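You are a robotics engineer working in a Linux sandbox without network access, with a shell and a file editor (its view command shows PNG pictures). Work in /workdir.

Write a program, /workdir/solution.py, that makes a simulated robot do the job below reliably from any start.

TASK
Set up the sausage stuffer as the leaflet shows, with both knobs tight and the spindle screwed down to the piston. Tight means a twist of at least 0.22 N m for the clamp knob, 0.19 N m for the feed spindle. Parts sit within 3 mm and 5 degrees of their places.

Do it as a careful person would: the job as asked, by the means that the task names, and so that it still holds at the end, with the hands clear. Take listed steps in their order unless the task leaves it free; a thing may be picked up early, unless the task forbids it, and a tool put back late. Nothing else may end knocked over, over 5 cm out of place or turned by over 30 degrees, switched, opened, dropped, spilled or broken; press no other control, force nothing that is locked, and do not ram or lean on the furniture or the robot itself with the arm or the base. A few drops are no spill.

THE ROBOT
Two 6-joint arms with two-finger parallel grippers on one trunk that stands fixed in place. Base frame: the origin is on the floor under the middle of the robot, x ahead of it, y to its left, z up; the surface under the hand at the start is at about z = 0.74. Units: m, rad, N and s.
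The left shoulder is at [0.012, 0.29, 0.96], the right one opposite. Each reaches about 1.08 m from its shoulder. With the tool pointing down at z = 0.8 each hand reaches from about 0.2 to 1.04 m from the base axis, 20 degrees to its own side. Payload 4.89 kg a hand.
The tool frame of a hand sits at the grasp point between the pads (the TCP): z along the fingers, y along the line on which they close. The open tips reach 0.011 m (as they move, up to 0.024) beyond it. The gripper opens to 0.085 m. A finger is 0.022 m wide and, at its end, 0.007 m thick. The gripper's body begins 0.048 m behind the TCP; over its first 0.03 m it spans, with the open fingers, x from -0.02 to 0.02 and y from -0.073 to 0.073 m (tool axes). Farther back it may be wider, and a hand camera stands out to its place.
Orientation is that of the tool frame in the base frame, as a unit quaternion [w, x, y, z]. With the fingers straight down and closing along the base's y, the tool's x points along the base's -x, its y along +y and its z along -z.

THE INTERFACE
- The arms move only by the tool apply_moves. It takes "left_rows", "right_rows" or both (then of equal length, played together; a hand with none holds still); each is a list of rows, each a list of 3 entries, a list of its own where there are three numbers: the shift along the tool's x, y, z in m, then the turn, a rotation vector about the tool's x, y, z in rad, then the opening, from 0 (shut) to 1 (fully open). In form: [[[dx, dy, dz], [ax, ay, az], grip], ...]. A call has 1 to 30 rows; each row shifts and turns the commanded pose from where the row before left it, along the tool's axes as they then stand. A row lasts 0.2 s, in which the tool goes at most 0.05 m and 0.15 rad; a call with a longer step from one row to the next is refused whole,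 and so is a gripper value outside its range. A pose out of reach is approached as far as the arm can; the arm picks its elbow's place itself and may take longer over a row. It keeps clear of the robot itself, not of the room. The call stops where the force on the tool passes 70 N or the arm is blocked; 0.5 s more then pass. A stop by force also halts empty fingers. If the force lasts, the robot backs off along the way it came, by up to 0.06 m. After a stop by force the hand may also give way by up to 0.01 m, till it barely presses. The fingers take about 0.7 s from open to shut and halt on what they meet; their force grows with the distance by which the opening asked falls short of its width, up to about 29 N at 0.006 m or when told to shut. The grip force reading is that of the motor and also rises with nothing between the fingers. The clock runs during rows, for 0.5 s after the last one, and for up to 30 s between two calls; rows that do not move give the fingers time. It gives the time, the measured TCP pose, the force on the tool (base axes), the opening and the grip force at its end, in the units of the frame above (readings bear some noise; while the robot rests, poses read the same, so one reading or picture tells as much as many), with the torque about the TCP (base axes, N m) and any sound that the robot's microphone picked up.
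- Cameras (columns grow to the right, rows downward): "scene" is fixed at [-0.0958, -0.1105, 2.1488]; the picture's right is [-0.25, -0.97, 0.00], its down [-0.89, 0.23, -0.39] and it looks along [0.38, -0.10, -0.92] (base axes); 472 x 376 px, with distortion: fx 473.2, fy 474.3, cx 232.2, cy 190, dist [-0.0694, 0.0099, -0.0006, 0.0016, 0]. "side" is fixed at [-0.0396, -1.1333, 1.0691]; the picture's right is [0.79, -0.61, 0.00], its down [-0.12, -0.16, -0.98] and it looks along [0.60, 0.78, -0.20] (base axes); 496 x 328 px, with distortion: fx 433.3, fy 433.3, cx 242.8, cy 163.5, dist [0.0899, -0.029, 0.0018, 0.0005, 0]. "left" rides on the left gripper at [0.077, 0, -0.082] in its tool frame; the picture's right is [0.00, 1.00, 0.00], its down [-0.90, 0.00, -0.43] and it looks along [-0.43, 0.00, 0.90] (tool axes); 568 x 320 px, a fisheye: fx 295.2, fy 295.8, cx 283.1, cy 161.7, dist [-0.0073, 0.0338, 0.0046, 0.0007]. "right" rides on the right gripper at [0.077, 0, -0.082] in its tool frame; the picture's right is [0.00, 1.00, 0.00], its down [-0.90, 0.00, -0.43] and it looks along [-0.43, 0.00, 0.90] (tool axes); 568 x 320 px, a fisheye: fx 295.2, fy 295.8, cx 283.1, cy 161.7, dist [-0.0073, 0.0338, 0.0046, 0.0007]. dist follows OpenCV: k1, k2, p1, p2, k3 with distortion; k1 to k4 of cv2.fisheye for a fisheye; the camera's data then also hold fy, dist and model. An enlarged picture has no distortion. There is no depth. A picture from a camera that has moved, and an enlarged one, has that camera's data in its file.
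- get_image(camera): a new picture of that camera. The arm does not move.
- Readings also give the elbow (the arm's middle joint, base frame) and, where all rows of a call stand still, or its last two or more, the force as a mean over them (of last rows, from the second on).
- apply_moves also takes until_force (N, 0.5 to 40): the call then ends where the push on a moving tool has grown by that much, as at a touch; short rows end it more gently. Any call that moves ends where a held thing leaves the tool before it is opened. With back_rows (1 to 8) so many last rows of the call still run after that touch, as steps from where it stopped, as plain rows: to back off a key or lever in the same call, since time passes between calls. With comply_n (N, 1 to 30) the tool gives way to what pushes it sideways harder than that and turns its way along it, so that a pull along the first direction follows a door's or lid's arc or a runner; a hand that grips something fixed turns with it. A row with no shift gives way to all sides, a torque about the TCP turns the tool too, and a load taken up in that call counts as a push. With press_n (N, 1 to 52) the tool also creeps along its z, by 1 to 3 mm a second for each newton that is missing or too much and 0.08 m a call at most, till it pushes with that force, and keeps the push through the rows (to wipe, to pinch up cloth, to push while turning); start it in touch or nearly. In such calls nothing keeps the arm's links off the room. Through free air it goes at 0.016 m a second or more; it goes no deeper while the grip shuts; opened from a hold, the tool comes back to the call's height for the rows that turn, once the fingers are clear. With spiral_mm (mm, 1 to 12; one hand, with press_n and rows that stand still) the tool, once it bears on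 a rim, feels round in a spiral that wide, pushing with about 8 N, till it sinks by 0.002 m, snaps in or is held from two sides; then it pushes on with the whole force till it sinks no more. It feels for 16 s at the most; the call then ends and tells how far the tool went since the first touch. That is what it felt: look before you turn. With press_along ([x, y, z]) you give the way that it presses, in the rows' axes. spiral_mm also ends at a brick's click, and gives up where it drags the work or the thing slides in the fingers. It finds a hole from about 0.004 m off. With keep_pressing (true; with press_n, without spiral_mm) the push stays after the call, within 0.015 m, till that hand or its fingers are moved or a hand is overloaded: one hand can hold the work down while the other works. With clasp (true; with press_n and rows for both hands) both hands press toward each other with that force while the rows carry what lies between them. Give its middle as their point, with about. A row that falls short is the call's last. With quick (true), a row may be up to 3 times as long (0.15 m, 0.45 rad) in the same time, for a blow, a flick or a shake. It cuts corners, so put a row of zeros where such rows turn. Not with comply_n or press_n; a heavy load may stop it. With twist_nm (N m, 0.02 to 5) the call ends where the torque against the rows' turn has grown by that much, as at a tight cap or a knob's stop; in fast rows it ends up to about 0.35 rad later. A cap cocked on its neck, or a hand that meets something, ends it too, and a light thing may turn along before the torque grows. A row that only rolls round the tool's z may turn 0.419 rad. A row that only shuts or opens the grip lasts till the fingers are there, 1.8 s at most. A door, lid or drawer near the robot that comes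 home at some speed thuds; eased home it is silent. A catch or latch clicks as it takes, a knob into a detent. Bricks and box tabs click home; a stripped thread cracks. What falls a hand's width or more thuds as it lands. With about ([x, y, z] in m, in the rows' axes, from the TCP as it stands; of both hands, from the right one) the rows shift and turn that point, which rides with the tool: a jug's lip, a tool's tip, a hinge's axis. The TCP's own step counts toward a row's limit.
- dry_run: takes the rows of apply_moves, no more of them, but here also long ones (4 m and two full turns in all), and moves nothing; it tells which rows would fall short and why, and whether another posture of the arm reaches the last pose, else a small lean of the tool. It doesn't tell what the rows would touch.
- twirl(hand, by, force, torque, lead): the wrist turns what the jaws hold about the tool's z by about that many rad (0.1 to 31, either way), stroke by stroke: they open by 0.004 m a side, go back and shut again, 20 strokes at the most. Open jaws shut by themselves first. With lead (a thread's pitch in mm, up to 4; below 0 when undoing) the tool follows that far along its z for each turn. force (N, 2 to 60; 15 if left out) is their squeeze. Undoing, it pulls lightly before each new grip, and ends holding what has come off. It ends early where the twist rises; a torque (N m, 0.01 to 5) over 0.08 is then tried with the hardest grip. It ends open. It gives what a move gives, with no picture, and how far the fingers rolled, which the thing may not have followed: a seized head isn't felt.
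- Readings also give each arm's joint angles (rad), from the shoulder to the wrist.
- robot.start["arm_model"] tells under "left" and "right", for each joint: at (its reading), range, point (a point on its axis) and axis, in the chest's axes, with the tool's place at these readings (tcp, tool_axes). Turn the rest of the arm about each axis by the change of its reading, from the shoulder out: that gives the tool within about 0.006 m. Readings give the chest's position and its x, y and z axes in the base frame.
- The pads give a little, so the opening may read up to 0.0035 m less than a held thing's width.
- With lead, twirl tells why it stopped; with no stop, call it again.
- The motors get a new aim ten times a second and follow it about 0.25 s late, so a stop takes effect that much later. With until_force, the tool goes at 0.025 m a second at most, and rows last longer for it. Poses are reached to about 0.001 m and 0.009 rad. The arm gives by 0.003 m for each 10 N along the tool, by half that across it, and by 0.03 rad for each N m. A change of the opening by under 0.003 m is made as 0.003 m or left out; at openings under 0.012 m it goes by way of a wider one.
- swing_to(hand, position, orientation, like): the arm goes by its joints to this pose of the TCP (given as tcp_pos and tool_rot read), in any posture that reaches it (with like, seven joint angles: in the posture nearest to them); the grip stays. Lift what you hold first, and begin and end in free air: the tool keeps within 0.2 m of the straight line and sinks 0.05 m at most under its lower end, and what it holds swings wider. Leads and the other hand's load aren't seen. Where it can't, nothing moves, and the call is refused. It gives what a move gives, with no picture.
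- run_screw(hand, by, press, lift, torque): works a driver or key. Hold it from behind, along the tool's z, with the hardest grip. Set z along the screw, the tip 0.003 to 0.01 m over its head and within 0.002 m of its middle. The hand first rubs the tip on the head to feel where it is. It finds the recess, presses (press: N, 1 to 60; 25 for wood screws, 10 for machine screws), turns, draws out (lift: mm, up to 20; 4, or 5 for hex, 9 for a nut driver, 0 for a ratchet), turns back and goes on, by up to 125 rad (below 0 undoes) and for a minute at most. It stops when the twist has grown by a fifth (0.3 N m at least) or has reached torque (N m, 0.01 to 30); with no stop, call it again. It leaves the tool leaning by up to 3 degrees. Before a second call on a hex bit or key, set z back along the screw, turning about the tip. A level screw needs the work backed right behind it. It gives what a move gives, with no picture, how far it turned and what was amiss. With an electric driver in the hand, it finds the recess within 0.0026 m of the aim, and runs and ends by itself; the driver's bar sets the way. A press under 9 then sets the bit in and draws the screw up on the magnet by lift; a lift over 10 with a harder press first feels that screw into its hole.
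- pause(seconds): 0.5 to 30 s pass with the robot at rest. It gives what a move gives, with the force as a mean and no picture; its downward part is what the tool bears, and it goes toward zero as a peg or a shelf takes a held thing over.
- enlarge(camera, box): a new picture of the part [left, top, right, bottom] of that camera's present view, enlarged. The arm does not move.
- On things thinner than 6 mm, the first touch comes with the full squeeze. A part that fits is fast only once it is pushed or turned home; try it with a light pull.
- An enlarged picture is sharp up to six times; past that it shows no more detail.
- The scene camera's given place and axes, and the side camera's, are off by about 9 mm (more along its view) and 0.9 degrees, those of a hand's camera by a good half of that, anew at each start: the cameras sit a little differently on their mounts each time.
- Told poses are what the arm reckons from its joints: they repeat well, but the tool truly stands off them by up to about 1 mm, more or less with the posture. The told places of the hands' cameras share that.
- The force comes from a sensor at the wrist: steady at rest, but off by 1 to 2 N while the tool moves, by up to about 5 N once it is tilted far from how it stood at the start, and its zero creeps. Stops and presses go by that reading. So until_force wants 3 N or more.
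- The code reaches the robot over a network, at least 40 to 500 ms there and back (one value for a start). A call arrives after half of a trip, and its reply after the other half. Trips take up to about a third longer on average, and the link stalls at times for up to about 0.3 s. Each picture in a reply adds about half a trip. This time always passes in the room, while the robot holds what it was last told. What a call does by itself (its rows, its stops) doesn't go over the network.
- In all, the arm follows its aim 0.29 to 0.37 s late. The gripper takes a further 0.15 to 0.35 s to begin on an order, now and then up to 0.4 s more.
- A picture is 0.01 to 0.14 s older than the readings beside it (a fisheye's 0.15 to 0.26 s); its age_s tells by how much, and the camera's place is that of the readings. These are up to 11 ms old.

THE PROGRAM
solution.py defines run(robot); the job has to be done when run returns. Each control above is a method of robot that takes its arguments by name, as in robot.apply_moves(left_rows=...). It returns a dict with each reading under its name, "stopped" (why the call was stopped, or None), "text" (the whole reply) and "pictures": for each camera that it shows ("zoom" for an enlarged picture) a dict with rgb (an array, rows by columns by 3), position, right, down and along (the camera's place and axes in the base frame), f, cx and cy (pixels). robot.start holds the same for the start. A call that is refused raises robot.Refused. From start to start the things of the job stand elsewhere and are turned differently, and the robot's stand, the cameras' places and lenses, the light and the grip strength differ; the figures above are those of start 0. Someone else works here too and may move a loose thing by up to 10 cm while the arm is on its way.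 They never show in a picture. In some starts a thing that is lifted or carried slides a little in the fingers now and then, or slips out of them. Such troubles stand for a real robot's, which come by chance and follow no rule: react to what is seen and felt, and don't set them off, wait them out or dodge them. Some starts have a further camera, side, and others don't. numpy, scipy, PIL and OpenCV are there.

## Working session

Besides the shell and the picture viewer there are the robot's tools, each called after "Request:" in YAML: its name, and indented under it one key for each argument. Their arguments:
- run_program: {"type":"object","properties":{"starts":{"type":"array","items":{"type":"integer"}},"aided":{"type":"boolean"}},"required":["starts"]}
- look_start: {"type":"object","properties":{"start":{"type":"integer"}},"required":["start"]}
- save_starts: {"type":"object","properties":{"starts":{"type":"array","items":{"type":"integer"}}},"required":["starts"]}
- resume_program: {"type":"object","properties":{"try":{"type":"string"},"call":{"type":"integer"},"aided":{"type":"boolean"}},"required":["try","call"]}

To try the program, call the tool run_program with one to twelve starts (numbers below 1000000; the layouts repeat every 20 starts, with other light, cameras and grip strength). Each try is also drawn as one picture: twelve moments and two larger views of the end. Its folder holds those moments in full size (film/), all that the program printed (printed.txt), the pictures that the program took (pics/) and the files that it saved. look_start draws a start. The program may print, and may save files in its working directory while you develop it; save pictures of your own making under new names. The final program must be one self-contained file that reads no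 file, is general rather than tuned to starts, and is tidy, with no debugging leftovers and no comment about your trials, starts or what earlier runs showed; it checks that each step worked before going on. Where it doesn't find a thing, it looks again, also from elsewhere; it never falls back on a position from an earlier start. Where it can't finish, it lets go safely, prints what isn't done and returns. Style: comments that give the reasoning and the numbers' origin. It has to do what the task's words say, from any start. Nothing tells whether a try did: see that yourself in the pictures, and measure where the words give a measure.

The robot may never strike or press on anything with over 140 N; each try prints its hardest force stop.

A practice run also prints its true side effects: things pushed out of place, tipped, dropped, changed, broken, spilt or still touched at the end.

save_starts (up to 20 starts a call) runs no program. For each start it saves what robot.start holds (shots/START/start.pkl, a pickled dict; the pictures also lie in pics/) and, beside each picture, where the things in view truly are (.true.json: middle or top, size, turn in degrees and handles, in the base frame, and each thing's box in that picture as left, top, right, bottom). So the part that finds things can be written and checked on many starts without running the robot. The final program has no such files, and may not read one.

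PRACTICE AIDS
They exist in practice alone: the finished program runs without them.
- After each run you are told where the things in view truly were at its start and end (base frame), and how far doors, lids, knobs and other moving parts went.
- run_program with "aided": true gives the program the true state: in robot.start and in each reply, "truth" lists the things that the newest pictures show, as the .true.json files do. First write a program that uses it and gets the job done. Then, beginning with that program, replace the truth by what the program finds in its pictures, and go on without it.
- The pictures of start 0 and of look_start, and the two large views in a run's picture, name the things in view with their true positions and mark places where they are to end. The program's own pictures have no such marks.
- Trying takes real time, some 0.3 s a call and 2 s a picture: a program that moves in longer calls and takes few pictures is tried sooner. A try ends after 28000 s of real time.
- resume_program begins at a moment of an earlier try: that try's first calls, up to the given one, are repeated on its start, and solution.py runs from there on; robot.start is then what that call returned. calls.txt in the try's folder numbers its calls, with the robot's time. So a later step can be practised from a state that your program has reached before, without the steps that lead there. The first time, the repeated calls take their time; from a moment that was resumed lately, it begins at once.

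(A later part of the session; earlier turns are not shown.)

```bash
cd /workdir && cat src/d_fit.py src/e_find.py
```

```text
# Colours are taken relative to the table's, which undoes each camera's cast. The blue-grey table then reads
# (1, 1, 1) times its shading, and log(red / blue) is 0 on it and 0.18 on anything white, black or steel.

def warmth(r, g, b):
    return np.log((r + 0.05) / (b + 0.05))


def ramp(value, low, high):
    return np.clip((value - low) / (high - low), 0, 1)


# For each look, the quantities that are higher inside a piece than around it, scaled to about grey levels.
# Any one of them may show the edge: black plastic, for one, shines as bright as the table in glancing light.
CONTRAST = {
    "red": lambda r, g, b: [140 * (r - g)],
    "white": lambda r, g, b: [140 * g, 300 * (r - b)],
    "bright": lambda r, g, b: [140 * g],
    "dark": lambda r, g, b: [-140 * g],
    "black": lambda r, g, b: [-50 * (r + g + b), 25 * ramp(warmth(r, g, b), 0, 0.2)],
    "steel": lambda r, g, b: [45 * ramp(warmth(r, g, b), -0.02, 0.18)],
    "thread": lambda r, g, b: [60 * ramp(b, 0.35, 0.75), -45 * ramp(warmth(r, g, b), 0.3, 0.7)],
    "brass": lambda r, g, b: [140 * (g - b)],
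    "bore": lambda r, g, b: [140 * (b - g)],
    "hole": lambda r, g, b: [140 * (0.5 * g - r)],
    "blue": lambda r, g, b: [140 * (b - r)],
}


class View:
    """An enlarged (pinhole) picture. `fix` leads from the camera's told pose to its true one."""

    def __init__(self, picture, told=None, fix=np.eye(4), hiders=(), table_colour=(1.0, 1.0, 1.0)):
        self.rgb = cv2.GaussianBlur(picture["rgb"].astype(np.float32), (0, 0), 0.8) / np.float32(table_colour)
        self.f, self.centre = picture["f"], np.array([picture["cx"], picture["cy"]])
        self.size = np.array(self.rgb.shape[1::-1])
        self.told, self.fix = camera_pose(picture) if told is None else told, fix
        self.hiders = list(hiders)

    @property
    def T(self):
        return self.told @ self.fix

    def pixels(self, rays):
        return self.f * rays[:, :2] / np.maximum(rays[:, 2:], 1e-3) + self.centre

    def project(self, points):
        return self.pixels(apply(inv(self.T), points))

    def holds(self, pixels, margin=0):
        return ((pixels >= margin) & (pixels <= self.size - 1 - margin)).all(-1)

    def footprint(self, z):
        """Where the picture's corners lie on a level plane, up to 0.55 m from under the camera."""
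        corners = np.array([[u, v] for u in (0, self.size[0]) for v in (0, self.size[1])])
        rays = np.column_stack([(corners - self.centre) / self.f, np.ones(4)]) @ self.T[:3, :3].T
        return self.T[:2, 3] + np.clip(rays[:, :2] * (self.T[2, 3] - z) / np.maximum(-rays[:, 2:], 0.05), -0.55, 0.55)

    def colours(self, pixels):
        x, y = np.moveaxis(np.atleast_3d(pixels).astype(np.float32), -1, 0)
        return cv2.remap(self.rgb, x, y, cv2.INTER_LINEAR, borderMode=cv2.BORDER_REPLICATE)

    def open_pixels(self):
        """False where the hiders (the camera's own fingers) are in the way, with 15 px to spare."""
        u, v = np.meshgrid(*(np.linspace(0, n - 1, n // 8) for n in self.size))
        rays = np.column_stack([(np.column_stack([u.ravel(), v.ravel()]) - self.centre) / self.f, np.ones(u.size)])
        free = np.ones(u.size, bool)
        for shape, place in self.hiders:
            there = apply(inv(place) @ self.T, np.vstack([np.zeros(3), rays]))
            for solid in shape:
                free &= np.isinf(solid.entry(there[0], there[1:]))
        free = cv2.erode(free.reshape(u.shape).astype(np.uint8), np.ones((5, 5), np.uint8))
        return cv2.resize(free, tuple(self.size), interpolation=cv2.INTER_NEAREST)

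    def outline(self, shape, T, spacing=5.0):
        """Visible outline points of a shape at T: in its own axes, their outward normals, their solids' numbers."""
        to_camera = inv(self.T) @ T
        points, normals, owners = [np.zeros((0, 3))], [np.zeros((0, 2))], [np.zeros(0, int)]
        for number, solid in enumerate(shape):
            rays = apply(to_camera, solid.corners)
            if solid.look is None or rays[:, 2].min() < 0.02:
                continue
            flat = self.pixels(rays)
            loop = cv2.convexHull(flat.astype(np.float32), returnPoints=False).ravel()
            sides = flat[np.roll(loop, -1)] - flat[loop]
            lengths = np.linalg.norm(sides, axis=1)
            ends = np.cumsum(lengths)
            count = int(np.clip(ends[-1] / spacing, 16, 400))
            along = (np.arange(count) + 0.5) * ends[-1] / count
            k = np.searchsorted(ends, along)
            back = ((ends[k] - along) / lengths[k])[:, None]
            points.append(solid.corners[loop[k]] * back + solid.corners[np.roll(loop, -1)[k]] * (1 - back))
            normals.append(unit(sides[k][:, ::-1] * (1, -1)))
            owners.append(np.full(count, number))
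        points, normals, owners = np.vstack(points), np.vstack(normals), np.concatenate(owners)
        seen = self.holds(self.pixels(apply(to_camera, points)), 3)
        points, normals, owners = points[seen], normals[seen], owners[seen]

        # A point is left out behind any solid, and in front of one that looks the same.
        eye = inv(to_camera)[:3, 3]
        seen = np.ones(len(points), bool)
        looks = np.array([str(solid.look) for solid in shape])[owners]
        limit = 1 - 0.7 * MM / np.linalg.norm(points - eye, axis=1)
        for number, solid in enumerate(shape):
            entry = solid.entry(eye, points)
            seen &= (owners == number) | ((entry > limit) & ((looks != solid.look) | np.isinf(entry)))
        for other, place in self.hiders:
            there = apply(inv(place) @ T, np.vstack([eye, points]))
            for solid in other:
                seen &= solid.entry(there[0], there[1:]) > limit
        return points[seen], normals[seen], owners[seen]

    def edges(self, shape, T, reach):
        """Looks up to `reach` m to both sides of the outline for each piece's kind of edge.

        Returns the outline's points, normals and owners, the edge's offset along the normal (px) and its strength.
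        """
        points, normals, owners = self.outline(shape, T)
        if len(points) == 0:
            return points, normals, owners, np.zeros(0), np.zeros(0)
        rays = apply(inv(self.T) @ T, points)
        reach = max(2.5, reach * self.f / np.median(rays[:, 2]))
        steps = np.arange(-math.ceil(reach) - 2, math.ceil(reach) + 3)
        across = self.pixels(rays)[:, None] + steps[:, None] * normals[:, None]
        tangents = normals[:, None, ::-1] * (1, -1)
        colours = sum(self.colours(across + k * tangents) for k in (-1.5, 0, 1.5)) / 3
        fall, steps = np.zeros((len(points), len(steps) - 2)), steps[1:-1]
        for number in np.unique(owners):
            profiles = np.array(CONTRAST[shape[number].look](*np.moveaxis(colours[owners == number], -1, 0)))
            fall[owners == number] = (profiles[..., :-2] - profiles[..., 2:]).max(0)
        peaks = (fall[:, 1:-1] >= fall[:, :-2]) & (fall[:, 1:-1] >= fall[:, 2:])
        merit = np.sqrt(np.maximum(fall[:, 1:-1], 0)) * peaks * np.exp(-0.5 * (steps[1:-1] / reach) ** 2)
        rows, best = np.arange(len(points)), merit.argmax(1) + 1
        before, top, after = (fall[rows, best + k] for k in (-1, 0, 1))
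        offsets = steps[best] + np.clip(0.5 * (after - before) / np.maximum(2 * top - before - after, 1e-6), -0.5, 0.5)
        return points, normals, owners, offsets, np.where(merit.max(1) > 0, top, 0.0)


def twist(values):
    return pose(values[:3]) @ turn(values[3:])


def fit(shape, T, views, freedom, reach, camera_freedom=None):
    """Moves a shape from T until its outline lies on the pictures' edges.

    `freedom` is the spread allowed along and about the shape's own axes. With `camera_freedom`, the views' common
    camera correction is fitted too. Returns the pose and the share of the outline that found its edge.
    """
    first, first_fix = T, views[0].fix
    spread = np.r_[freedom, camera_freedom] if camera_freedom is not None else np.array(freedom, float)
    for stage in np.r_[reach * 0.72 ** np.arange(max(0, math.log(0.8 * MM / reach, 0.72))), [0.8 * MM] * 3]:
        rows, offsets, weights, scales = [], [], [], []
        for view in views:
            points, normals, _, offset, strength = view.edges(shape, T, stage)
            to_camera = inv(view.T) @ T
            rays = apply(to_camera, points)
            slope = view.f / rays[:, 2:] * np.column_stack([normals, -(normals * rays[:, :2]).sum(1) / rays[:, 2]])
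            own = slope @ to_camera[:3, :3]
            rows.append(np.hstack([own, np.cross(points, own), -slope, -np.cross(rays, slope)])[:, :len(spread)])
            offsets.append(offset)
            weights.append(np.clip((strength - 4) / 12, 0, 1))
            scales.append(np.maximum(0.7, 0.35 * stage * view.f / rays[:, 2]))
        J, offset, weight, scale = np.vstack(rows), *map(np.concatenate, (offsets, weights, scales))
        if weight.sum() < 10:
            return T, 0.0
        drift = np.concatenate([np.r_[D[:3, 3], rotvec(D)] for D in (inv(first) @ T, inv(first_fix) @ views[0].fix)])
        step = np.zeros(len(spread))
        for _ in range(4):
            # Neighbouring points err together, so each counts as good to only three times the robust scale.
            w = weight / (1 + ((offset - J @ step) / scale) ** 2) / (3 * scale) ** 2
            step = np.linalg.solve(J.T @ (J * w[:, None]) + np.diag(spread ** -2.0),
                                   J.T @ (w * offset) - drift[:len(spread)] / spread ** 2)
        T = T @ twist(step[:6])
        if camera_freedom is not None:
            fix = views[0].fix @ twist(step[6:])
            for view in views:
                view.fix = fix
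    return T, float(np.mean((weight > 0.3) & (np.abs(offset - J @ step) < 2 * scale)))


# ----------------------------------------------------------------------------
# Finding things: colour templates on a top view give candidates, and the
# outline fit confirms and refines them.
# ----------------------------------------------------------------------------

TABLE_Z = 0.74          # from the task's description


def lying(height, dip):
    """Rest pose of a long part whose z points along +x and down by `dip`, with its own x level."""
    return frame_from((0, 0, height), (math.cos(dip), 0, -math.sin(dip)), EY)


FLAT = (0.01, 0.01, 0.003, 0.003, 0.003, 0.2)       # stands flat on the table
ROUND = (0.01, 0.01, 0.003, 0.003, 0.003, 1e-4)     # the same, with no turn to be seen
LOOSE = (0.008, 0.008, 0.008, 0.15, 0.15, 0.2)      # may lean on the drying board

# name: rest pose, height of its outline (m), turn after which its template repeats (degrees),
# colour of its surroundings, freedom in the fit
SEARCH = {
    "frame": (np.eye(4), 0.015, 180, "not red", FLAT),
    "barrel": (np.eye(4), 0.100, 0, "not red", ROUND),
    "bridge": (np.eye(4), 0.010, 180, "not red", FLAT),
    "piston": (np.eye(4), 0.012, 0, "ground", ROUND),
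    "horn": (lying(0.020, 5 * DEG), 0.016, 360, "ground", LOOSE),
    "spindle": (lying(0.007, -6 * DEG), 0.014, 360, "ground", LOOSE),
    "knob": (np.eye(4), 0.014, 0, "ground", FLAT),
    "board": (np.eye(4), 0.006, 180, "not blue", FLAT),
}


# Plainer shapes for two templates. Of the frame only the plate's border counts, since what stands on it shows
# elsewhere from every viewpoint; of the barrel only the meat, which also colours the inner wall.
TEMPLATES = {"frame": [box((-99, 99), (-84, 74), (0, 15), "red"), lathe([(60, 0), (60, 16)])],
             "barrel": [lathe([(43, 0), (43, 99)]), disc(40, 100, "red")]}


def colour_maps(rgb):
    """How well each pixel (0 to 1) agrees with each look."""
    r, g, b = np.moveaxis(rgb, -1, 0)
    warm = warmth(r, g, b)
    red = ramp(np.log((r + 0.05) / (g + 0.05)), 0.25, 0.5)
    brass = ramp(np.log((g + 0.05) / (b + 0.05)), 0.4, 0.7)
    blue = ramp(-warm, 0.15, 0.3)
    ground = 1 - ramp(warm, 0.06, 0.12)
    neutral = (1 - ground) * (1 - red) * (1 - brass)
    return {"red": red, "not red": 1 - red, "blue": blue, "not blue": 1 - blue, "brass": brass,
            "ground": ground, "table": ground * (1 - blue), "steel": neutral, "bright": 1 - red,
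            "white": neutral * ramp(g, 0.7, 1.0), "black": neutral * (1 - ramp(g, 0.8, 1.2))}


class TopView:
    """The colour maps of some pictures on a level plane, `cell` m to the pixel; rows run along y, columns along x."""

    def __init__(self, views, z, cell):
        spots = np.vstack([view.footprint(z) for view in views])
        self.corner, self.cell = spots.min(0), cell
        x, y = np.meshgrid(*(np.arange(low, high, cell) for low, high in zip(spots.min(0), spots.max(0))))
        sums, count = {}, np.zeros(x.shape, np.float32)
        for view in views:
            pixels = view.project(np.column_stack([x.ravel(), y.ravel(), np.full(x.size, z)])).reshape(*x.shape, 2)
            known = cv2.remap(view.open_pixels(), *np.moveaxis(pixels.astype(np.float32), -1, 0), cv2.INTER_NEAREST)
            count += known
            for look, values in colour_maps(view.colours(pixels)).items():
                sums[look] = sums.get(look, 0) + values * known
        # What no picture shows counts neither for nor against a match.
        self.maps = {look: np.where(count > 0, total / np.maximum(count, 1), np.float32(0.45)) for look, total in sums.items()}

    def template(self, shape, T, around):
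        """Masks by look for a shape seen from above; with `around`, also one for a band 6 to 14 mm outside it."""
        size = 2 * int(max(np.linalg.norm(apply(T, solid.corners)[:, :2], axis=1).max() for solid in shape) / self.cell) + 19
        fine = self.cell / 3
        labels = np.zeros((3 * size, 3 * size), np.uint8)
        looks = [None] + sorted({solid.look for solid in shape if solid.look in self.maps})
        for solid in sorted(shape, key=lambda s: apply(T, s.corners)[:, 2].max()):
            flat = np.int32(np.round(apply(T, solid.corners)[:, :2] / fine) + 3 * size // 2)
            cv2.fillConvexPoly(labels, cv2.convexHull(flat), 1 + (looks.index(solid.look) if solid.look in looks else 0))
        masks = [(look, labels == 1 + k) for k, look in enumerate(looks) if look]
        if around:
            away = cv2.distanceTransform(np.uint8(labels == 0), cv2.DIST_L2, 3) * fine
            masks.append((around, (away > 0.006) & (away < 0.014)))
        # Cells on a mask's border count little, since the shape's tilt and the viewpoint shift it.
        masks = [(look, cv2.resize(np.float32(mask), (size, size), interpolation=cv2.INTER_AREA) ** 4) for look, mask in masks]
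        return [(look, mask / mask.sum()) for look, mask in masks]

    def matches(self, shape, rest, yaws, around, count):
        """The best few (score, x and y, yaw), at least 3 cm apart. The mask that agrees least gives the score."""
        scores = [np.min([cv2.filter2D(self.maps[look], -1, mask, borderType=cv2.BORDER_CONSTANT)
                          for look, mask in self.template(shape, turn(EZ * yaw) @ rest, around)], axis=0) for yaw in yaws]
        best, which, found = np.max(scores, axis=0), np.argmax(scores, axis=0), []
        for _ in range(count):
            row, column = np.unravel_index(best.argmax(), best.shape)
            found.append((best[row, column], self.corner + self.cell * np.array([column, row]), yaws[which[row, column]]))
            cv2.circle(best, (int(column), int(row)), int(0.03 / self.cell), 0, -1)
        return found


def variants(name, T):
    """Poses that look alike in a template, and so all have to be tried in the fit."""
    if name in ("frame", "board"):
        return [T, T @ turn(EZ * math.pi)]
    if name == "knob":
        return [T @ turn(EZ * a * DEG) for a in (0, 15, 30)]
    if name == "horn":
        return [T @ turn(EZ * a * DEG) for a in (0, -20, 20, 45)]
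    if name == "spindle":
        return [T @ turn(EZ * a * DEG) for a in (-12, 12)]
    return [T]


def best_fit(name, guesses, views, freedom, reach):
    return max((fit(SHAPES[name], T, views, freedom, reach) for T in guesses), key=lambda result: result[1])


def find(name, view, table_z):
    """All (quality, pose) of things of this name in the picture, the best first."""
    rest, height, period, around, freedom = SEARCH[name]
    top = TopView([view], table_z + height, 0.004 if name in ("frame", "board") else 0.002)
    yaws = np.arange(0, max(period, 1), 10) * DEG
    found = []
    for score, spot, yaw in top.matches(TEMPLATES.get(name, SHAPES[name]), rest, yaws, around, 4 if name == "knob" else 2):
        if score > 0.5:
            T, share = best_fit(name, variants(name, upright((*spot, table_z), yaw) @ rest), [view], freedom, 0.007)
            found.append((score * share, T))
    return sorted((item for item in found if item[0] > 0.3), key=lambda item: -item[0])


def find_leaflet(views, table_z):
    """(quality, pose) of the leaflet, by its lower edge: 0.42 m of white with table before it and beside it."""
    edge = [box((3, 11), (-205, 205), (0, 1), "steel"), box((-26, -6), (-210, 210), (0, 1), "ground"),
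            *(box((-10, 4), (side * 222, side * 240), (0, 1), "table") for side in (-1, 1))]
    score, spot, yaw = TopView(views, table_z, 0.004).matches(edge, np.eye(4), np.arange(-45, 46, 2.5) * DEG, None, 1)[0]
    return score, upright((*spot, table_z), yaw)
```

```bash
cd /workdir && cat src/f_scene.py src/g_job.py
```

```text
# ----------------------------------------------------------------------------
# The things on the table, and the hands among them
# ----------------------------------------------------------------------------

def cloud(shape, step):
    """Points on and just under the surface of a shape, about `step` m apart."""
    points = []
    for solid in shape:
        low, high = solid.corners.min(0), solid.corners.max(0)
        grid = np.stack(np.meshgrid(*(np.linspace(a, b, int((b - a) / step) + 2) for a, b in zip(low, high))), -1).reshape(-1, 3)
        depth = solid.distance(grid)
        points += [solid.corners[::1 + len(solid.corners) // 40], grid[(depth < 1e-6) & (depth > -step / 2)]]
    return np.vstack(points)


@functools.lru_cache(None)
def hand_shape(gap_mm):
    """The gripper's solids without the camera, and points on all of it."""
    solids = [box(*sides) for sides in hand_boxes(gap_mm * MM)]
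    return solids[:-1], np.vstack([cloud([solid], solid.radius / 3.5) for solid in solids])


class Thing:
    def __init__(self, kind, T=None):
        self.kind, self.shape, self.T = kind, SHAPES[kind], T
        self.points = cloud(self.shape, 0.012)
        self.centre = (self.points.min(0) + self.points.max(0)) / 2
        self.radius = np.linalg.norm(self.points - self.centre, axis=1).max()

    @property
    def middle(self):
        return apply(self.T, self.centre)

    def clearance(self, points, cap):
        """The least distance of the points from the thing, or `cap` if that is less."""
        points = apply(inv(self.T), points[np.linalg.norm(points - self.middle, axis=1) < self.radius + cap])
        for solid in self.shape:
            near = points[np.linalg.norm(points - solid.middle, axis=1) < solid.radius + cap]
            cap = min(cap, solid.distance(near).min(initial=cap))
        return cap


class Hand(Arm):
    """An arm with its camera and what it holds. `things` are all things whose places are known."""

    def __init__(self, robot, side, things):
        super().__init__(robot, side)
        self.things = things
        self.lens = robot.start["pictures"][side]
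        self.mount = inv(self.T) @ camera_pose(self.lens)
        self.fix, self.table_colour = np.eye(4), np.ones(3)
        self.held, self.hold, self.width = None, None, 0.0     # the thing in the fingers, its pose in the tool's axes

    def play(self, rows, **options):
        """Runs rows, and makes sure that the load is still there and that only a wanted touch has stopped them."""
        super().play(rows, **options)
        if self.held and self.gap < 0.5 * self.width:
            thing, self.held = self.held, None
            thing.T = moved(thing.T, (apply(self.T @ self.hold, thing.centre) - thing.middle) * (1, 1, 0))
            raise Failed(f"the {thing.kind} slipped out of the {self.side} hand")
        if self.stopped and not options:
            raise Failed(f"the {self.side} hand was stopped: {self.stopped}")

    def others(self, ignore=()):
        return [thing for thing in self.things if thing.T is not None and thing is not self.held and thing not in ignore]

    def hiders(self, wanted):
        """What may stand between the camera and the wanted thing."""
        shapes = [(HIDING.get(thing.kind, thing.shape), thing.T) for thing in self.others([wanted])
                  if np.linalg.norm(thing.middle - self.position) < thing.radius + 0.15]
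        return shapes + ([(self.held.shape, self.T @ self.hold)] if self.held not in (None, wanted) else [])

    def picture(self, box):
        return self.robot.enlarge(camera=self.side, box=[int(v) for v in box])["pictures"]["zoom"]

    def view(self, picture):
        # The picture's axes have one digit more than the tool's quaternion. Its told place, though, wanders by 1 mm
        # against the tool's, so the camera is placed from the tool.
        self.T = pose(self.position, (camera_pose(picture) @ inv(self.mount))[:3, :3])
        fingers = hand_shape(round(self.gap / MM))[0], self.T
        return View(picture, self.T @ self.mount, self.fix, [fingers], self.table_colour)

    def shoot(self, centre, radius, wanted=None):
        """An enlarged picture that takes in a ball, as far as the lens does."""
        ray = apply(inv(self.T @ self.mount @ self.fix), centre)
        pixels = lens_pixels(self.lens, ray + radius * unit(np.cross(ray, [EX, -EX, EY, -EY])))
        size = np.array(self.lens["rgb"].shape[1::-1])
        view = self.view(self.picture([*np.clip(pixels.min(0), 0, size - 60), *np.clip(pixels.max(0), 60, size)]))
        view.hiders += self.hiders(wanted) if wanted else []
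        return view

    def clearance(self, poses, gap, ignore=(), cap=0.03, loaded=False):
        """How near the hand, and its load if `loaded`, comes to the things at these poses."""
        points = hand_shape(round(gap / MM))[1]
        if loaded and self.held:
            points = np.vstack([points, apply(self.hold, self.held.points)])
        points = np.vstack([apply(T, points) for T in poses])
        return min([cap] + [thing.clearance(points, cap) for thing in self.others(ignore)])

    def way_to(self, goal):
        """A path up, across and down, at the lowest height that leaves 20 mm to everything; None if there is none.

        Nothing on the table overhangs the hand, so the upright legs are clear wherever their lower ends are.
        """
        low, gap = min(self.T[2, 3], goal[2, 3]), max(self.gap, self.grip * MAX_GAP * (not self.held))
        if np.linalg.norm((goal - self.T)[:2, 3]) > 0.05:
            low = max(low, TABLE_Z + 0.14)      # over the barrel, the tallest loose part, wherever it may have been put
        for height in np.arange(low, 1.26, 0.02):
            corners = [moved(T, EZ * max(0, height - T[2, 3])) for T in (self.T, goal)]
            route = self.route(self.T, corners[0], self.q)
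            route = route and self.route(*corners, route[1])
            if route:
                across = between(*corners, route[0], np.linspace(0, 1, 3 + int(gap_between(*corners)[0] / 0.02 + abs(route[0]) / 0.2)))
                if self.clearance(across, gap, loaded=True) > 0.02:
                    poses = self.path([T for T, end in zip(corners, (self.T, goal)) if T[2, 3] > end[2, 3] + MM] + [goal])
                    if poses and self.confirms(poses):
                        return poses
        return None

    def travel(self, *goals):
        """Goes to the first of the goals to which there is a way."""
        for goal in goals:
            poses = self.joints.posture(goal) is not None and self.way_to(goal)
            if poses:
                self.play(self.rows_through(poses) + [self.row()] * 2)
                return goal
        raise Failed(f"the {self.side} hand finds no way to {np.round(goals[0][:3, 3], 3)}")

    def take(self, thing, grasp):
        """Comes down the last 0.04 m by feel, and grips."""
        goal = thing.T @ grasp.local
        self.aim_gap(grasp.width + FINGER_ROOM)
        self.move(goal @ shift(z=-0.04), rest=4)
        self.move(goal, speed=0.005, until_force=6)
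        if gap_between(self.T, goal)[0] > 0.003:
            self.move(self.T @ shift(z=-0.04), speed=0.02)
            raise Failed(f"the fingers met something on their way to the {thing.kind}")
        self.set_gap(0)
        if abs(self.gap - grasp.width) > min(0.004, 0.6 * grasp.width):
            self.set_gap(grasp.width + FINGER_ROOM)
            self.move(self.T @ shift(z=-0.04), speed=0.02)
            raise Failed(f"the fingers missed the {thing.kind}")
        self.held, self.hold, self.width = thing, inv(self.T) @ thing.T, grasp.width
        if thing.kind in ("horn", "spindle"):
            # The flat pads turn a round shaft square to the line on which they close.
            axis = self.hold[:3, 2]
            self.hold = turn(swing(axis, axis * (1, 0, 1))) @ self.hold

    def measure_hold(self):
        """Fits the held part in the tool's axes: the pads leave it free only to slide and turn between them."""
        thing = self.held
        view = self.shoot(apply(self.T @ self.hold, thing.centre), thing.radius + 0.008, thing)
        freedom = np.r_[0.004, 0.002, 0.004, 0.02, 0.1, 0.02]
        if thing.kind in ("horn", "spindle"):
            freedom[3 + np.abs(self.hold[:3, 2]).argmax()] = 0.15
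        shape = SPINDLE_FROM_ABOVE if thing.kind == "spindle" and self.hold[2, 2] < -0.8 else thing.shape
        T, share = fit(placed(shape, self.hold), self.T, [view], freedom, 0.004)
        if share > 0.5:
            self.hold = inv(self.T) @ T @ self.hold
        return share

    def let_go(self):
        """Opens a little, notes where the part now is, and draws the fingers straight back."""
        self.held.T, self.held = self.T @ self.hold, None
        self.set_gap(self.width + 0.012)
        self.move(self.T @ shift(z=-0.045), speed=0.02, rest=0)


# ----------------------------------------------------------------------------
# Looking
# ----------------------------------------------------------------------------

# Two halves of a hand camera's picture above the fingers, and the places (x, y) from which each hand overlooks its
# half of the table. At this height the fingertips are 0.18 m above the leaflet, the tallest thing.
SURVEY_BOXES = ((40, 0, 330, 215), (238, 0, 528, 215))
SURVEY_PLACES = {"right": ((0.72, -0.28), (0.48, -0.28)), "left": ((0.72, 0.26), (0.48, 0.26))}
SURVEY_HEIGHT = 1.2
SURVEY_SHIFTS = ((0, 0), (0.05, 0.08), (-0.05, -0.08))     # each further overview is taken from elsewhere


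def table_colour(views):
    """The median colour over the middle of the table, most of which is bare."""
    x, y = np.meshgrid(np.linspace(0.45, 0.95, 50), np.linspace(-0.55, 0.45, 100))
    points = np.column_stack([x.ravel(), y.ravel(), np.full(x.size, TABLE_Z)])
    pixels = [view.project(points) for view in views]
    return np.median(np.vstack([view.colours(p[view.holds(p)][None])[0] for view, p in zip(views, pixels)]), axis=0)


class Workplace:
    def __init__(self, robot):
        self.robot = robot
        self.things = [Thing(kind) for kind in
                       ("frame", "board", "barrel", "bridge", "piston", "horn", "spindle", "knob", "knob", "leaflet")]
        (self.frame, self.board, self.barrel, self.bridge, self.piston, self.horn, self.spindle,
         *self.knobs, self.leaflet) = self.things
        self.hands = self.left, self.right = [Hand(robot, side, self.things) for side in ("left", "right")]
        self.fitted = []        # the parts that sit on the frame
        self.shifts, self.overviews = itertools.cycle(SURVEY_SHIFTS), {}

    def other(self, hand):
        return self.left if hand is self.right else self.right

    def park(self, hand):
        """Out of the other hand's way. The left one stays 0.38 m from the frame, well short of the wall beside it."""
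        y = -0.6 if hand is self.right else 0.28 if self.frame.T is None else max(0.28, self.frame.T[1, 3] + 0.38)
        if np.linalg.norm(hand.position - (0.42, y, SURVEY_HEIGHT)) > 0.01:
            hand.travel(tool_down((0.42, y, SURVEY_HEIGHT), math.pi))

    def overview(self):
        """Pictures of the whole table, in colours relative to the table's."""
        views, aside = [], np.array(next(self.shifts))
        for hand in self.hands:
            if self.frame.T is None:
                hand.move(tool_down((*hand.position[:2], SURVEY_HEIGHT), math.pi), rest=0)
            else:
                self.park(hand)
        for hand in self.hands:
            taken = []
            for place in SURVEY_PLACES[hand.side]:
                hand.move(tool_down((*(place + aside), SURVEY_HEIGHT), math.pi), rest=2)
                taken += [hand.view(hand.picture(box)) for box in SURVEY_BOXES]
            colour = table_colour(taken)
            hand.table_colour = hand.table_colour * colour
            for view in taken:
                view.rgb /= np.float32(colour)
            self.overviews[hand] = taken
            views += taken
        return views

    def survey(self):
        """Finds everything that is not yet on the frame or in a hand."""
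        views = self.overview()
        self.leaflet.T = find_leaflet(views, TABLE_Z)[1]
        for thing in self.things[:-1]:
            on_frame = self.fitted and thing in [self.frame, *self.fitted]
            if not on_frame and thing not in (self.left.held, self.right.held):
                self.recognise(thing, views)
        missing = [thing.kind for thing in self.things if thing.T is None]
        if missing:
            raise Failed(f"not seen: {', '.join(missing)}")
        # Whatever lies between the things is table, too.
        self.table = Solid([(*thing.middle[:2] / MM, z) for thing in self.things for z in (-1000, 2000)])

    def refine_survey(self):
        """Once the cameras are calibrated, all the overview's pictures agree, and together they also show heights."""
        for hand, views in self.overviews.items():
            for view in views:
                view.fix = hand.fix
        for thing in self.things[1:-1]:
            if thing not in self.fitted:
                T, share = fit(thing.shape, thing.T, sum(self.overviews.values(), []), SEARCH[thing.kind][4], 0.012)
                if share > 0.4:
                    thing.T = T

    def recognise(self, thing, views):
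        """Takes the best match that is not some other thing (the spindle's hub looks like a knob)."""
        rivals = [other for other in self.things if other is not thing and other.T is not None
                  and other.kind in ("knob", "spindle") and thing.kind == "knob"]
        for _, T in sorted((match for view in views for match in find(thing.kind, view, TABLE_Z)), key=lambda m: -m[0]):
            if all(other.clearance(apply(T, [thing.centre]), 0.02) > 0.008 for other in rivals):
                thing.T = T
                return True
        return False

    def lookouts(self, hand, point, distance):
        """Poses that aim the tool at a point: upright if that is in reach, else leaning in from the arm's side."""
        outward = unit(np.r_[(point - hand.joints.points[0])[:2], 0])
        poses = []
        for back, lean in itertools.product((distance, distance + 0.08), np.array([0, 15, -15, 30]) * DEG):
            z = math.sin(lean) * outward - math.cos(lean) * EZ
            poses += [frame_from(point - back * z, z, -outward) @ turn(EZ * roll * DEG) for roll in (0, 90, -90)]
        return [T for T in poses if hand.clearance([T], MAX_GAP, loaded=True) > 0.02]

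    def calibrate(self, hand):
        """Finds how the hand's camera truly sits, from four pictures of the frame.

        Between the first three only the last joint turns, so the arm's own errors are the same in all of them.
        The fourth, from 0.1 m aside, shows how the camera is turned about that joint's axis.
        """
        self.park(self.other(hand))
        middle = self.frame.T[:3, 3] + 0.02 * EZ
        first = hand.travel(*self.lookouts(hand, middle, 0.29)[::3])
        views = []
        for roll in (0, 115, -115):
            hand.move(first @ turn(EZ * roll * DEG), rest=2)
            views.append(hand.shoot(middle, 0.16))
        hand.travel(*(hand.T @ shift(y=y) for y in sorted((0.1, -0.1), key=lambda y: apply(hand.T, y * EY)[0])))
        views.append(hand.shoot(middle, 0.16))
        T = fit(self.frame.shape, self.frame.T, views[:1], (0.02, 0.02, 0.01, 0.02, 0.02, 0.1), 0.012)[0]
        T = upright((*T[:2, 3], TABLE_Z), yaw_of(T))
        self.frame.T, share = fit(self.frame.shape, T, views, (0.02, 0.02, 1e-4, 0.002, 0.002, 0.1), 0.015, (0.008,) * 3 + (0.012,) * 3)
        if share < 0.5:
            self.search(hand, self.frame)
            raise Failed("the frame is not where it was")
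        hand.fix = views[0].fix

    def check(self, hand, thing, reach, earlier=()):
        """Fits a thing in a new picture. Returns all its pictures so far, or none if it is not where it was."""
        view = hand.shoot(thing.middle, thing.radius + 0.025, thing)
        freedom = SEARCH[thing.kind][4]
        T, share = best_fit(thing.kind, variants(thing.kind, thing.T) if thing.kind == "knob" else [thing.T], [view], freedom, reach)
        if share < 0.5:
            return []
        thing.T = T
        if earlier:
            # Pictures from elsewhere tell the distance better, provided that they show the thing at the same place.
            T, joint_share = fit(thing.shape, T, [view, *earlier], freedom, reach)
            if joint_share > share - 0.15:
                thing.T = T
                return [view, *earlier]
        return [view]

    def locate(self, hand, thing):
        """Fits a thing from 0.16 m above it, after searching for it if it is not where it was."""
        hand.aim_gap(MAX_GAP)
        for _ in range(3):
            hand.travel(*self.lookouts(hand, thing.middle, 0.16))
            views = self.check(hand, thing, 0.012)
            if views and SEARCH[thing.kind][4] is LOOSE:
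                # It may lean on something. A quarter turn moves the camera by 0.11 m, which shows its height.
                aside = hand.T @ turn(EZ * math.copysign(90 * DEG, -hand.roll))
                hand.travel(aside if hand.clearance([aside], MAX_GAP) > 0.02 else moved(aside, 0.08 * EZ))
                views = self.check(hand, thing, 0.008, views)
            if views:
                return views
            self.search(hand, thing)
        raise Failed(f"the {thing.kind} is not clear to see")

    def search(self, hand, thing):
        """Looks for a thing 0.12 m round its last place, and then all over the table."""
        hand.travel(*self.lookouts(hand, thing.middle, 0.3))
        if not self.recognise(thing, [hand.shoot(thing.middle, thing.radius + 0.12)]):
            if not self.recognise(thing, self.overview()):
                raise Failed(f"the {thing.kind} is nowhere to be seen")
            self.park(self.other(hand))
```

```bash
cd /workdir && cat src/h_pick.py src/i_place.py
```

```text
# ----------------------------------------------------------------------------
# Taking parts up and putting them down
# ----------------------------------------------------------------------------

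# The tool's pose in the part's axes, the part's width there, and how much less this grasp is liked (in mm of room).
Grasp = namedtuple("Grasp", "local width penalty")
FINGER_ROOM = 0.020     # the fingers come down this much wider than the part


def grasp_at(point, z, x, width, depth, penalty=0.0):
    """Fingers along z whose tips, shut on `width`, reach `depth` past the point (all in mm)."""
    return Grasp(frame_from(np.array(point) * MM + unit(z) * (depth * MM - fingertips(width * MM)), z, x), width * MM, penalty)


def level(degrees):
    return np.array([math.cos(degrees * DEG), math.sin(degrees * DEG), 0])


# The spindle is screwed in by its hub, with the handle between the fingers. Turned by 30 degrees, the handle
# leaves the camera a view of the screw and is about to bear on the pads' edges, which drive it when they slip.
HUB_GRASPS = [grasp_at((0, 0, 108), -EZ, level(a - 30), 30, 21) for a in (0, 180)]


def grasps(thing):
    if thing.kind == "barrel":
        # Wider than the jaws, so it is pinched by its wall; the tips stay 6 mm above the meat.
        return [grasp_at(41.5 * level(a) + 100 * EZ, -EZ, level(a + side), 4, 22) for a in range(0, 360, 20) for side in (90, -90)]
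    if thing.kind == "piston":
        return [grasp_at((0, 0, 32), -EZ, level(a), 26, 14) for a in range(0, 360, 20)]
    if thing.kind == "bridge":
        return [grasp_at((x, 0, 14), -EZ, level(a), 34, 11, abs(x) / 4) for a in (0, 180) for x in (0, -20, 20)]
    if thing.kind == "knob":
        return [grasp_at((0, 0, 20), -EZ, level(a + 22.5), 31.4, 14) for a in range(0, 360, 45)]
    down = -thing.T[2, :3]
    bearing = math.atan2(down[1], down[0]) / DEG
    if thing.kind == "spindle":
        return [grasp_at((0, 0, z), level(bearing), side * EZ, 14, depth, abs(z - 52) / 4 + 7 - depth)
                for z in (52, 44, 60, 36, 68, 28, 20) for side in (1, -1) for depth in (7, 5)]
    # The horn's flange has to stand square in its slot. If the horn lies rolled, the tool leans by that much in
    # all: a share of it now, the rest at the slot.
    square = 90 * round(bearing / 90)
    found = [grasp_at((0, 0, z), level(square + share * (bearing - square)), side * EZ, 18, depth,
                      abs(z - 45) / 6 + 8 - depth + abs((share - 0.5) * (bearing - square)) / 4 + 12 * (side > 0))
             for z in (45, 35, 65) for side in (1, -1) for depth in (8, 5) for share in (0, 0.5, 1)]
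    return [Grasp(g.local @ turn(EZ * a * DEG), g.width, g.penalty + abs(a) / 2) for g in found for a in (0, -8, 8)]


class Picker(Workplace):
    def placings(self, hand, thing, hold, width, targets):
        """The targets at which the hand can set the part down, held so, and let go: the roomiest first.

        The last joint should then be near its middle, or for a screw near its lower end, with a long stroke ahead.
        """
        wrist = -2.6 if thing.kind in ("knob", "spindle") else 0.0
        found = []
        for target in targets:
            T = target @ inv(hold)
            q = hand.joints.posture(T)
            # On its way there the part may have to pass over the frame's studs.
            rise = max(0.03, TABLE_Z + STUD_TOP * MM + 0.04 - apply(target, thing.points)[:, 2].min())
            if q is not None and hand.joints.posture(moved(T, rise * EZ)) is not None and T[2, 2] < -0.68:
                ignore = [thing, self.barrel] if thing is self.piston else [thing]
                room = hand.clearance([T], width + 0.012, ignore, cap=0.012)
                if room > 0.002:
                    found.append((room / MM - abs(hand.joints.roll(q) - wrist), target))
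        return [target for _, target in sorted(found, key=lambda item: -item[0])]

    def best_placing(self, hand, targets):
        for target in self.placings(hand, hand.held, hand.hold, hand.width, targets):
            return target
        raise Failed(f"the {hand.side} hand cannot set the {hand.held.kind} down as it holds it")

    def choose_grasp(self, hand, thing, suits):
        """The grasp with the most room round the fingers that is in reach and suits what comes next."""
        options = []
        for grasp in grasps(thing):
            T = thing.T @ grasp.local
            q = hand.joints.posture(T)
            if q is not None and hand.joints.posture(T @ shift(z=-0.1)) is not None:
                gap = grasp.width + FINGER_ROOM
                room = hand.clearance([T, T @ shift(z=-0.02)], gap, [thing], cap=0.010)
                lowest = apply(T, hand_shape(round(grasp.width / MM))[1])[:, 2].min() - TABLE_Z
                if min(room, lowest) > 0:
                    options.append((room / MM - grasp.penalty - 0.5 * abs(q[5]), grasp))
        return next((grasp for _, grasp in sorted(options, key=lambda item: -item[0]) if suits(hand, grasp)), None)

    def pick(self, hand, thing, suits):
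        """Looks from 0.16 m and again from just above the grasp, then takes the part and lifts it 0.05 m."""
        def best_grasp():
            grasp = self.choose_grasp(hand, thing, suits)
            if grasp is None:
                raise Failed(f"the {hand.side} hand finds no hold on the {thing.kind}")
            return grasp

        views = self.locate(hand, thing)
        hand.travel(thing.T @ best_grasp().local @ shift(z=-0.05))
        if not self.check(hand, thing, 0.004, views):
            self.search(hand, thing)
            raise Failed(f"the {thing.kind} was moved")
        grasp = best_grasp()
        if gap_between(hand.T, thing.T @ grasp.local @ shift(z=-0.05))[1] > 0.1:
            hand.travel(thing.T @ grasp.local @ shift(z=-0.05))
        hand.take(thing, grasp)
        hand.move(moved(hand.T, 0.05 * EZ), speed=0.015, rest=2)

    def fetch(self, thing, suits):
        """Takes a part up with the nearer hand that has a suitable grasp; returns that hand, or None."""
        for hand in self.hands:
            if hand.held is thing:
                return hand
        for hand in sorted(self.hands, key=lambda h: np.linalg.norm(h.joints.points[0] - thing.middle)):
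            if self.choose_grasp(hand, thing, suits):
                self.park(self.other(hand))
                self.pick(hand, thing, suits)
                return hand
        return None

    def leads_to(self, thing, targets):
        """A test of whether a hand with some grasp can bring the part to one of the targets."""
        return lambda hand, grasp: bool(self.placings(hand, thing, inv(grasp.local), grasp.width, targets))

    def free_spots(self, thing, keep_clear):
        """Poses for a thing on bare table, turned as it lay: nearest first, but with 45 mm round it if that can be had."""
        others = [other for other in self.things if other is not thing and other.T is not None]
        foot, spots = np.r_[thing.middle[:2], apply(thing.T, thing.points)[:, 2].min()], []
        for x, y in itertools.product(np.arange(0.36, 0.9, 0.03), np.arange(-0.5, 0.5, 0.03)):
            step = (x, y, TABLE_Z) - foot
            if self.table.distance(thing.middle[None] + step)[0] < 0.01:
                points = apply(moved(thing.T, step), thing.points[::3])
                room = min(other.clearance(points, 0.045) for other in others + keep_clear)
                if room > 0.02:
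                    spots.append((np.linalg.norm(step) - 10 * room, moved(thing.T, step)))
        return [T for _, T in sorted(spots, key=lambda item: item[0])]

    def set_aside(self, thing, keep_clear=(), good=lambda T: True):
        """Moves a part to a free spot that is `good`."""
        spots = list(itertools.islice(filter(good, self.free_spots(thing, list(keep_clear))), 5))
        hand = self.fetch(thing, self.leads_to(thing, spots))
        if hand is None:
            raise Failed(f"no hand can move the {thing.kind}")
        self.put_down(hand, spots)

    def put_down(self, hand, spots):
        goal = self.best_placing(hand, spots) @ inv(hand.hold)
        hand.travel(moved(goal, 0.025 * EZ))
        hand.move(moved(goal, -0.01 * EZ), speed=0.002, rest=0, until_force=4)
        hand.let_go()


# ----------------------------------------------------------------------------
# Putting parts in their places
# ----------------------------------------------------------------------------

def spun(T, count):
    return [T @ turn(EZ * 2 * math.pi * k / count) for k in range(count)]


# Where a part belongs in the frame's axes, with all its equivalent turns; how far above that it first meets its
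# counterpart; and the push (N) at which it counts as down. For a screw this is where its thread begins.
Seat = namedtuple("Seat", "poses entry push")
BARREL_FOOT, MEAT_TOP, BRIDGE_TOP = 0.052, 0.124, 0.176
SEATS = {
    "horn": Seat(spun(frame_from((0, (SLOT_Y + 1.8) * MM, 0.036), -EY, EX), 4), 0.035, 6),
    "barrel": Seat(spun(shift(z=BARREL_FOOT), 18), 0.008, 7),
    "piston": Seat(spun(shift(z=MEAT_TOP), 18), 0.028, 8),
    "bridge": Seat(spun(shift(z=SHOULDER * MM), 2), 0.026, 6),
    "spindle": Seat(spun(shift(z=BRIDGE_TOP - 0.003), 18), 0.004, 4),
}
KNOB_SEATS = [Seat(spun(shift(x=side * POST_X * MM, z=STUD_TOP * MM - 0.0052), 16), 0.0052, 4) for side in (1, -1)]

# Sideways offsets at which a part that does not go in is tried next.
PROBES = [np.zeros(3)] + [r * MM * level(a) for r in (1, 2) for a in (90, 270, 0, 180)]


class Fitter(Picker):
    def sight_frame(self, hand):
        """Fits the frame anew, after searching for it if it has been moved. The parts on it go with it."""
        before = self.frame.T
        view = hand.shoot(self.frame.middle, 0.13, self.frame)
        T, share = fit(self.frame.shape, before, [view], (0.004, 0.004, 0.001, 0.002, 0.002, 0.03), 0.004)
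        if share > 0.5:
            self.frame.T = T
        else:
            self.search(hand, self.frame)
        for thing in self.fitted:
            thing.T = self.frame.T @ inv(before) @ thing.T
        if share <= 0.5:
            raise Failed("the frame is not where it was")

    def base_for(self, thing):
        """The pose in whose axes a part's seat is given. The spindle's nut shares the bridge's 0.9 mm of play."""
        if thing is self.spindle:
            return moved(self.frame.T, (self.bridge.T - self.frame.T)[:3, 3] * (1, 1, 0))
        return self.frame.T

    def make_room_for_horn(self):
        """Sets aside what lies where the horn and the fingers on it have to go."""
        space = Thing("horn space", self.frame.T)
        for thing in (self.barrel, self.piston, self.bridge, self.spindle, *self.knobs):
            if space.clearance(apply(thing.T, thing.points), 0.01) < 0.005:
                self.set_aside(thing, [space])

    def fetch_for(self, thing, seat):
        """Takes a part up with a hand that reaches its seat; if none reaches both, the other hand brings it nearer."""
        suits = self.leads_to(thing, [self.frame.T @ T for T in seat.poses])

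        def in_reach(T):
            return any(self.choose_grasp(hand, Thing(thing.kind, T), suits) for hand in self.hands)

        hand = self.fetch(thing, suits)
        if hand is None:
            self.set_aside(thing, good=in_reach)
            hand = self.fetch(thing, suits)
        if hand is None:
            raise Failed(f"no hand can carry the {thing.kind} to its place")
        return hand

    def meeting(self, giver, hold):
        """Where the spindle can change hands: its pose and the other hand's grasp, or None.

        It leans 45 degrees toward the taker, so each tool leans in from its own side and no wrist comes near the table.
        """
        taker, side = self.other(giver), 1 if giver is self.right else -1
        lean = frame_from((0, 0, 0), (0, side, 1), (0, side, -1)) @ inv(frame_from((0, 0, 0.05), EZ, inv(hold)[:3, 2]))
        spots = [np.array([x, y, TABLE_Z + 0.22]) for x in (0.5, 0.6, 0.7) for y in (-0.24, -0.12, 0, 0.12)]
        for spot in sorted(spots, key=lambda p: -min(np.linalg.norm(p - self.frame.middle), 0.25) + 0.1 * side * p[1]):
            T = moved(lean, spot)
            if giver.joints.posture(T @ inv(hold)) is not None and giver.clearance([T @ inv(hold)], 0.03, [self.spindle]) >= 0.03:
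                for grasp in HUB_GRASPS:
                    if all(taker.joints.posture(T @ grasp.local @ shift(z=z)) is not None for z in (0, -0.1)):
                        return T, grasp
        return None

    def fetch_spindle(self):
        """Lying, the spindle can only be taken by its screw. The other hand then takes it over by the hub."""
        giver = self.fetch(self.spindle, lambda hand, grasp: self.meeting(hand, inv(grasp.local)) is not None)
        if giver and giver.hold[2, 2] < -0.8:
            return giver
        meeting = giver and self.meeting(giver, giver.hold)
        if not meeting:
            raise Failed("the spindle cannot be brought from one hand to the other")
        taker, (T, grasp) = self.other(giver), meeting
        self.park(taker)
        giver.travel(T @ inv(giver.hold))
        giver.measure_hold()
        self.spindle.T = giver.T @ giver.hold
        taker.aim_gap(grasp.width + FINGER_ROOM)
        taker.travel(self.spindle.T @ grasp.local @ shift(z=-0.1))
        taker.take(self.spindle, grasp)
        giver.let_go()
        self.park(giver)
        return taker

    def insert(self, hand, seat):
        """Lowers the held part into its seat by feel; where it meets a rim it is lifted and tried a little aside.

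        Returns the upward force that the hand read while the part hung free.
        """
        thing = hand.held
        target = inv(self.frame.T) @ self.best_placing(hand, [self.frame.T @ T for T in seat.poses])

        def goal(height, offset=0):
            return self.base_for(thing) @ moved(target, offset + height * EZ) @ inv(hand.hold)

        def height():
            return (inv(self.frame.T) @ hand.T @ hand.hold)[2, 3] - target[2, 3]

        hand.travel(goal(seat.entry + 0.012))
        hanging = hand.force[2]
        for offset in PROBES:
            hand.measure_hold()
            self.sight_frame(hand)
            if thing is self.spindle:
                self.check(hand, self.bridge, 0.003)
            hand.settle(goal(seat.entry + 0.0025, offset), hand.hold[:3, 3])
            hand.move(goal(max(seat.entry - 0.005, 0.002), offset), speed=0.0007, rest=0, until_force=4)
            if not hand.stopped:
                hand.move(goal(-0.005, offset), speed=0.002, rest=0, until_force=seat.push)
            hand.measure_hold()
            if hand.stopped and height() < 0.0015:
                return hanging
            hand.move(moved(hand.T, (seat.entry + 0.012 - height()) * EZ), speed=0.005, rest=2)
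        raise Failed(f"the {thing.kind} does not go into its place")

    def confirm(self, hand, thing, place):
        """Looks at a part that has been let go. It has to be within the task's 3 mm and 5 degrees of its place."""
        self.sight_frame(hand)
        seen = self.check(hand, thing, 0.004)
        place = self.frame.T @ place
        REC.note("confirm", thing.kind, bool(seen), fmt(inv(self.frame.T) @ thing.T))
        if not seen or gap_between(thing.T, place)[0] > 0.003 or angle_between(thing.T[:3, 2], place[:3, 2]) > 5 * DEG:
            print(f"UNCONFIRMED {thing.kind}")

    def fit_part(self, thing):
        seat = SEATS[thing.kind]
        hand = self.fetch_for(thing, seat)
        self.insert(hand, seat)
        hand.let_go()
        self.confirm(hand, thing, seat.poses[0])
        self.fitted.append(thing)
```

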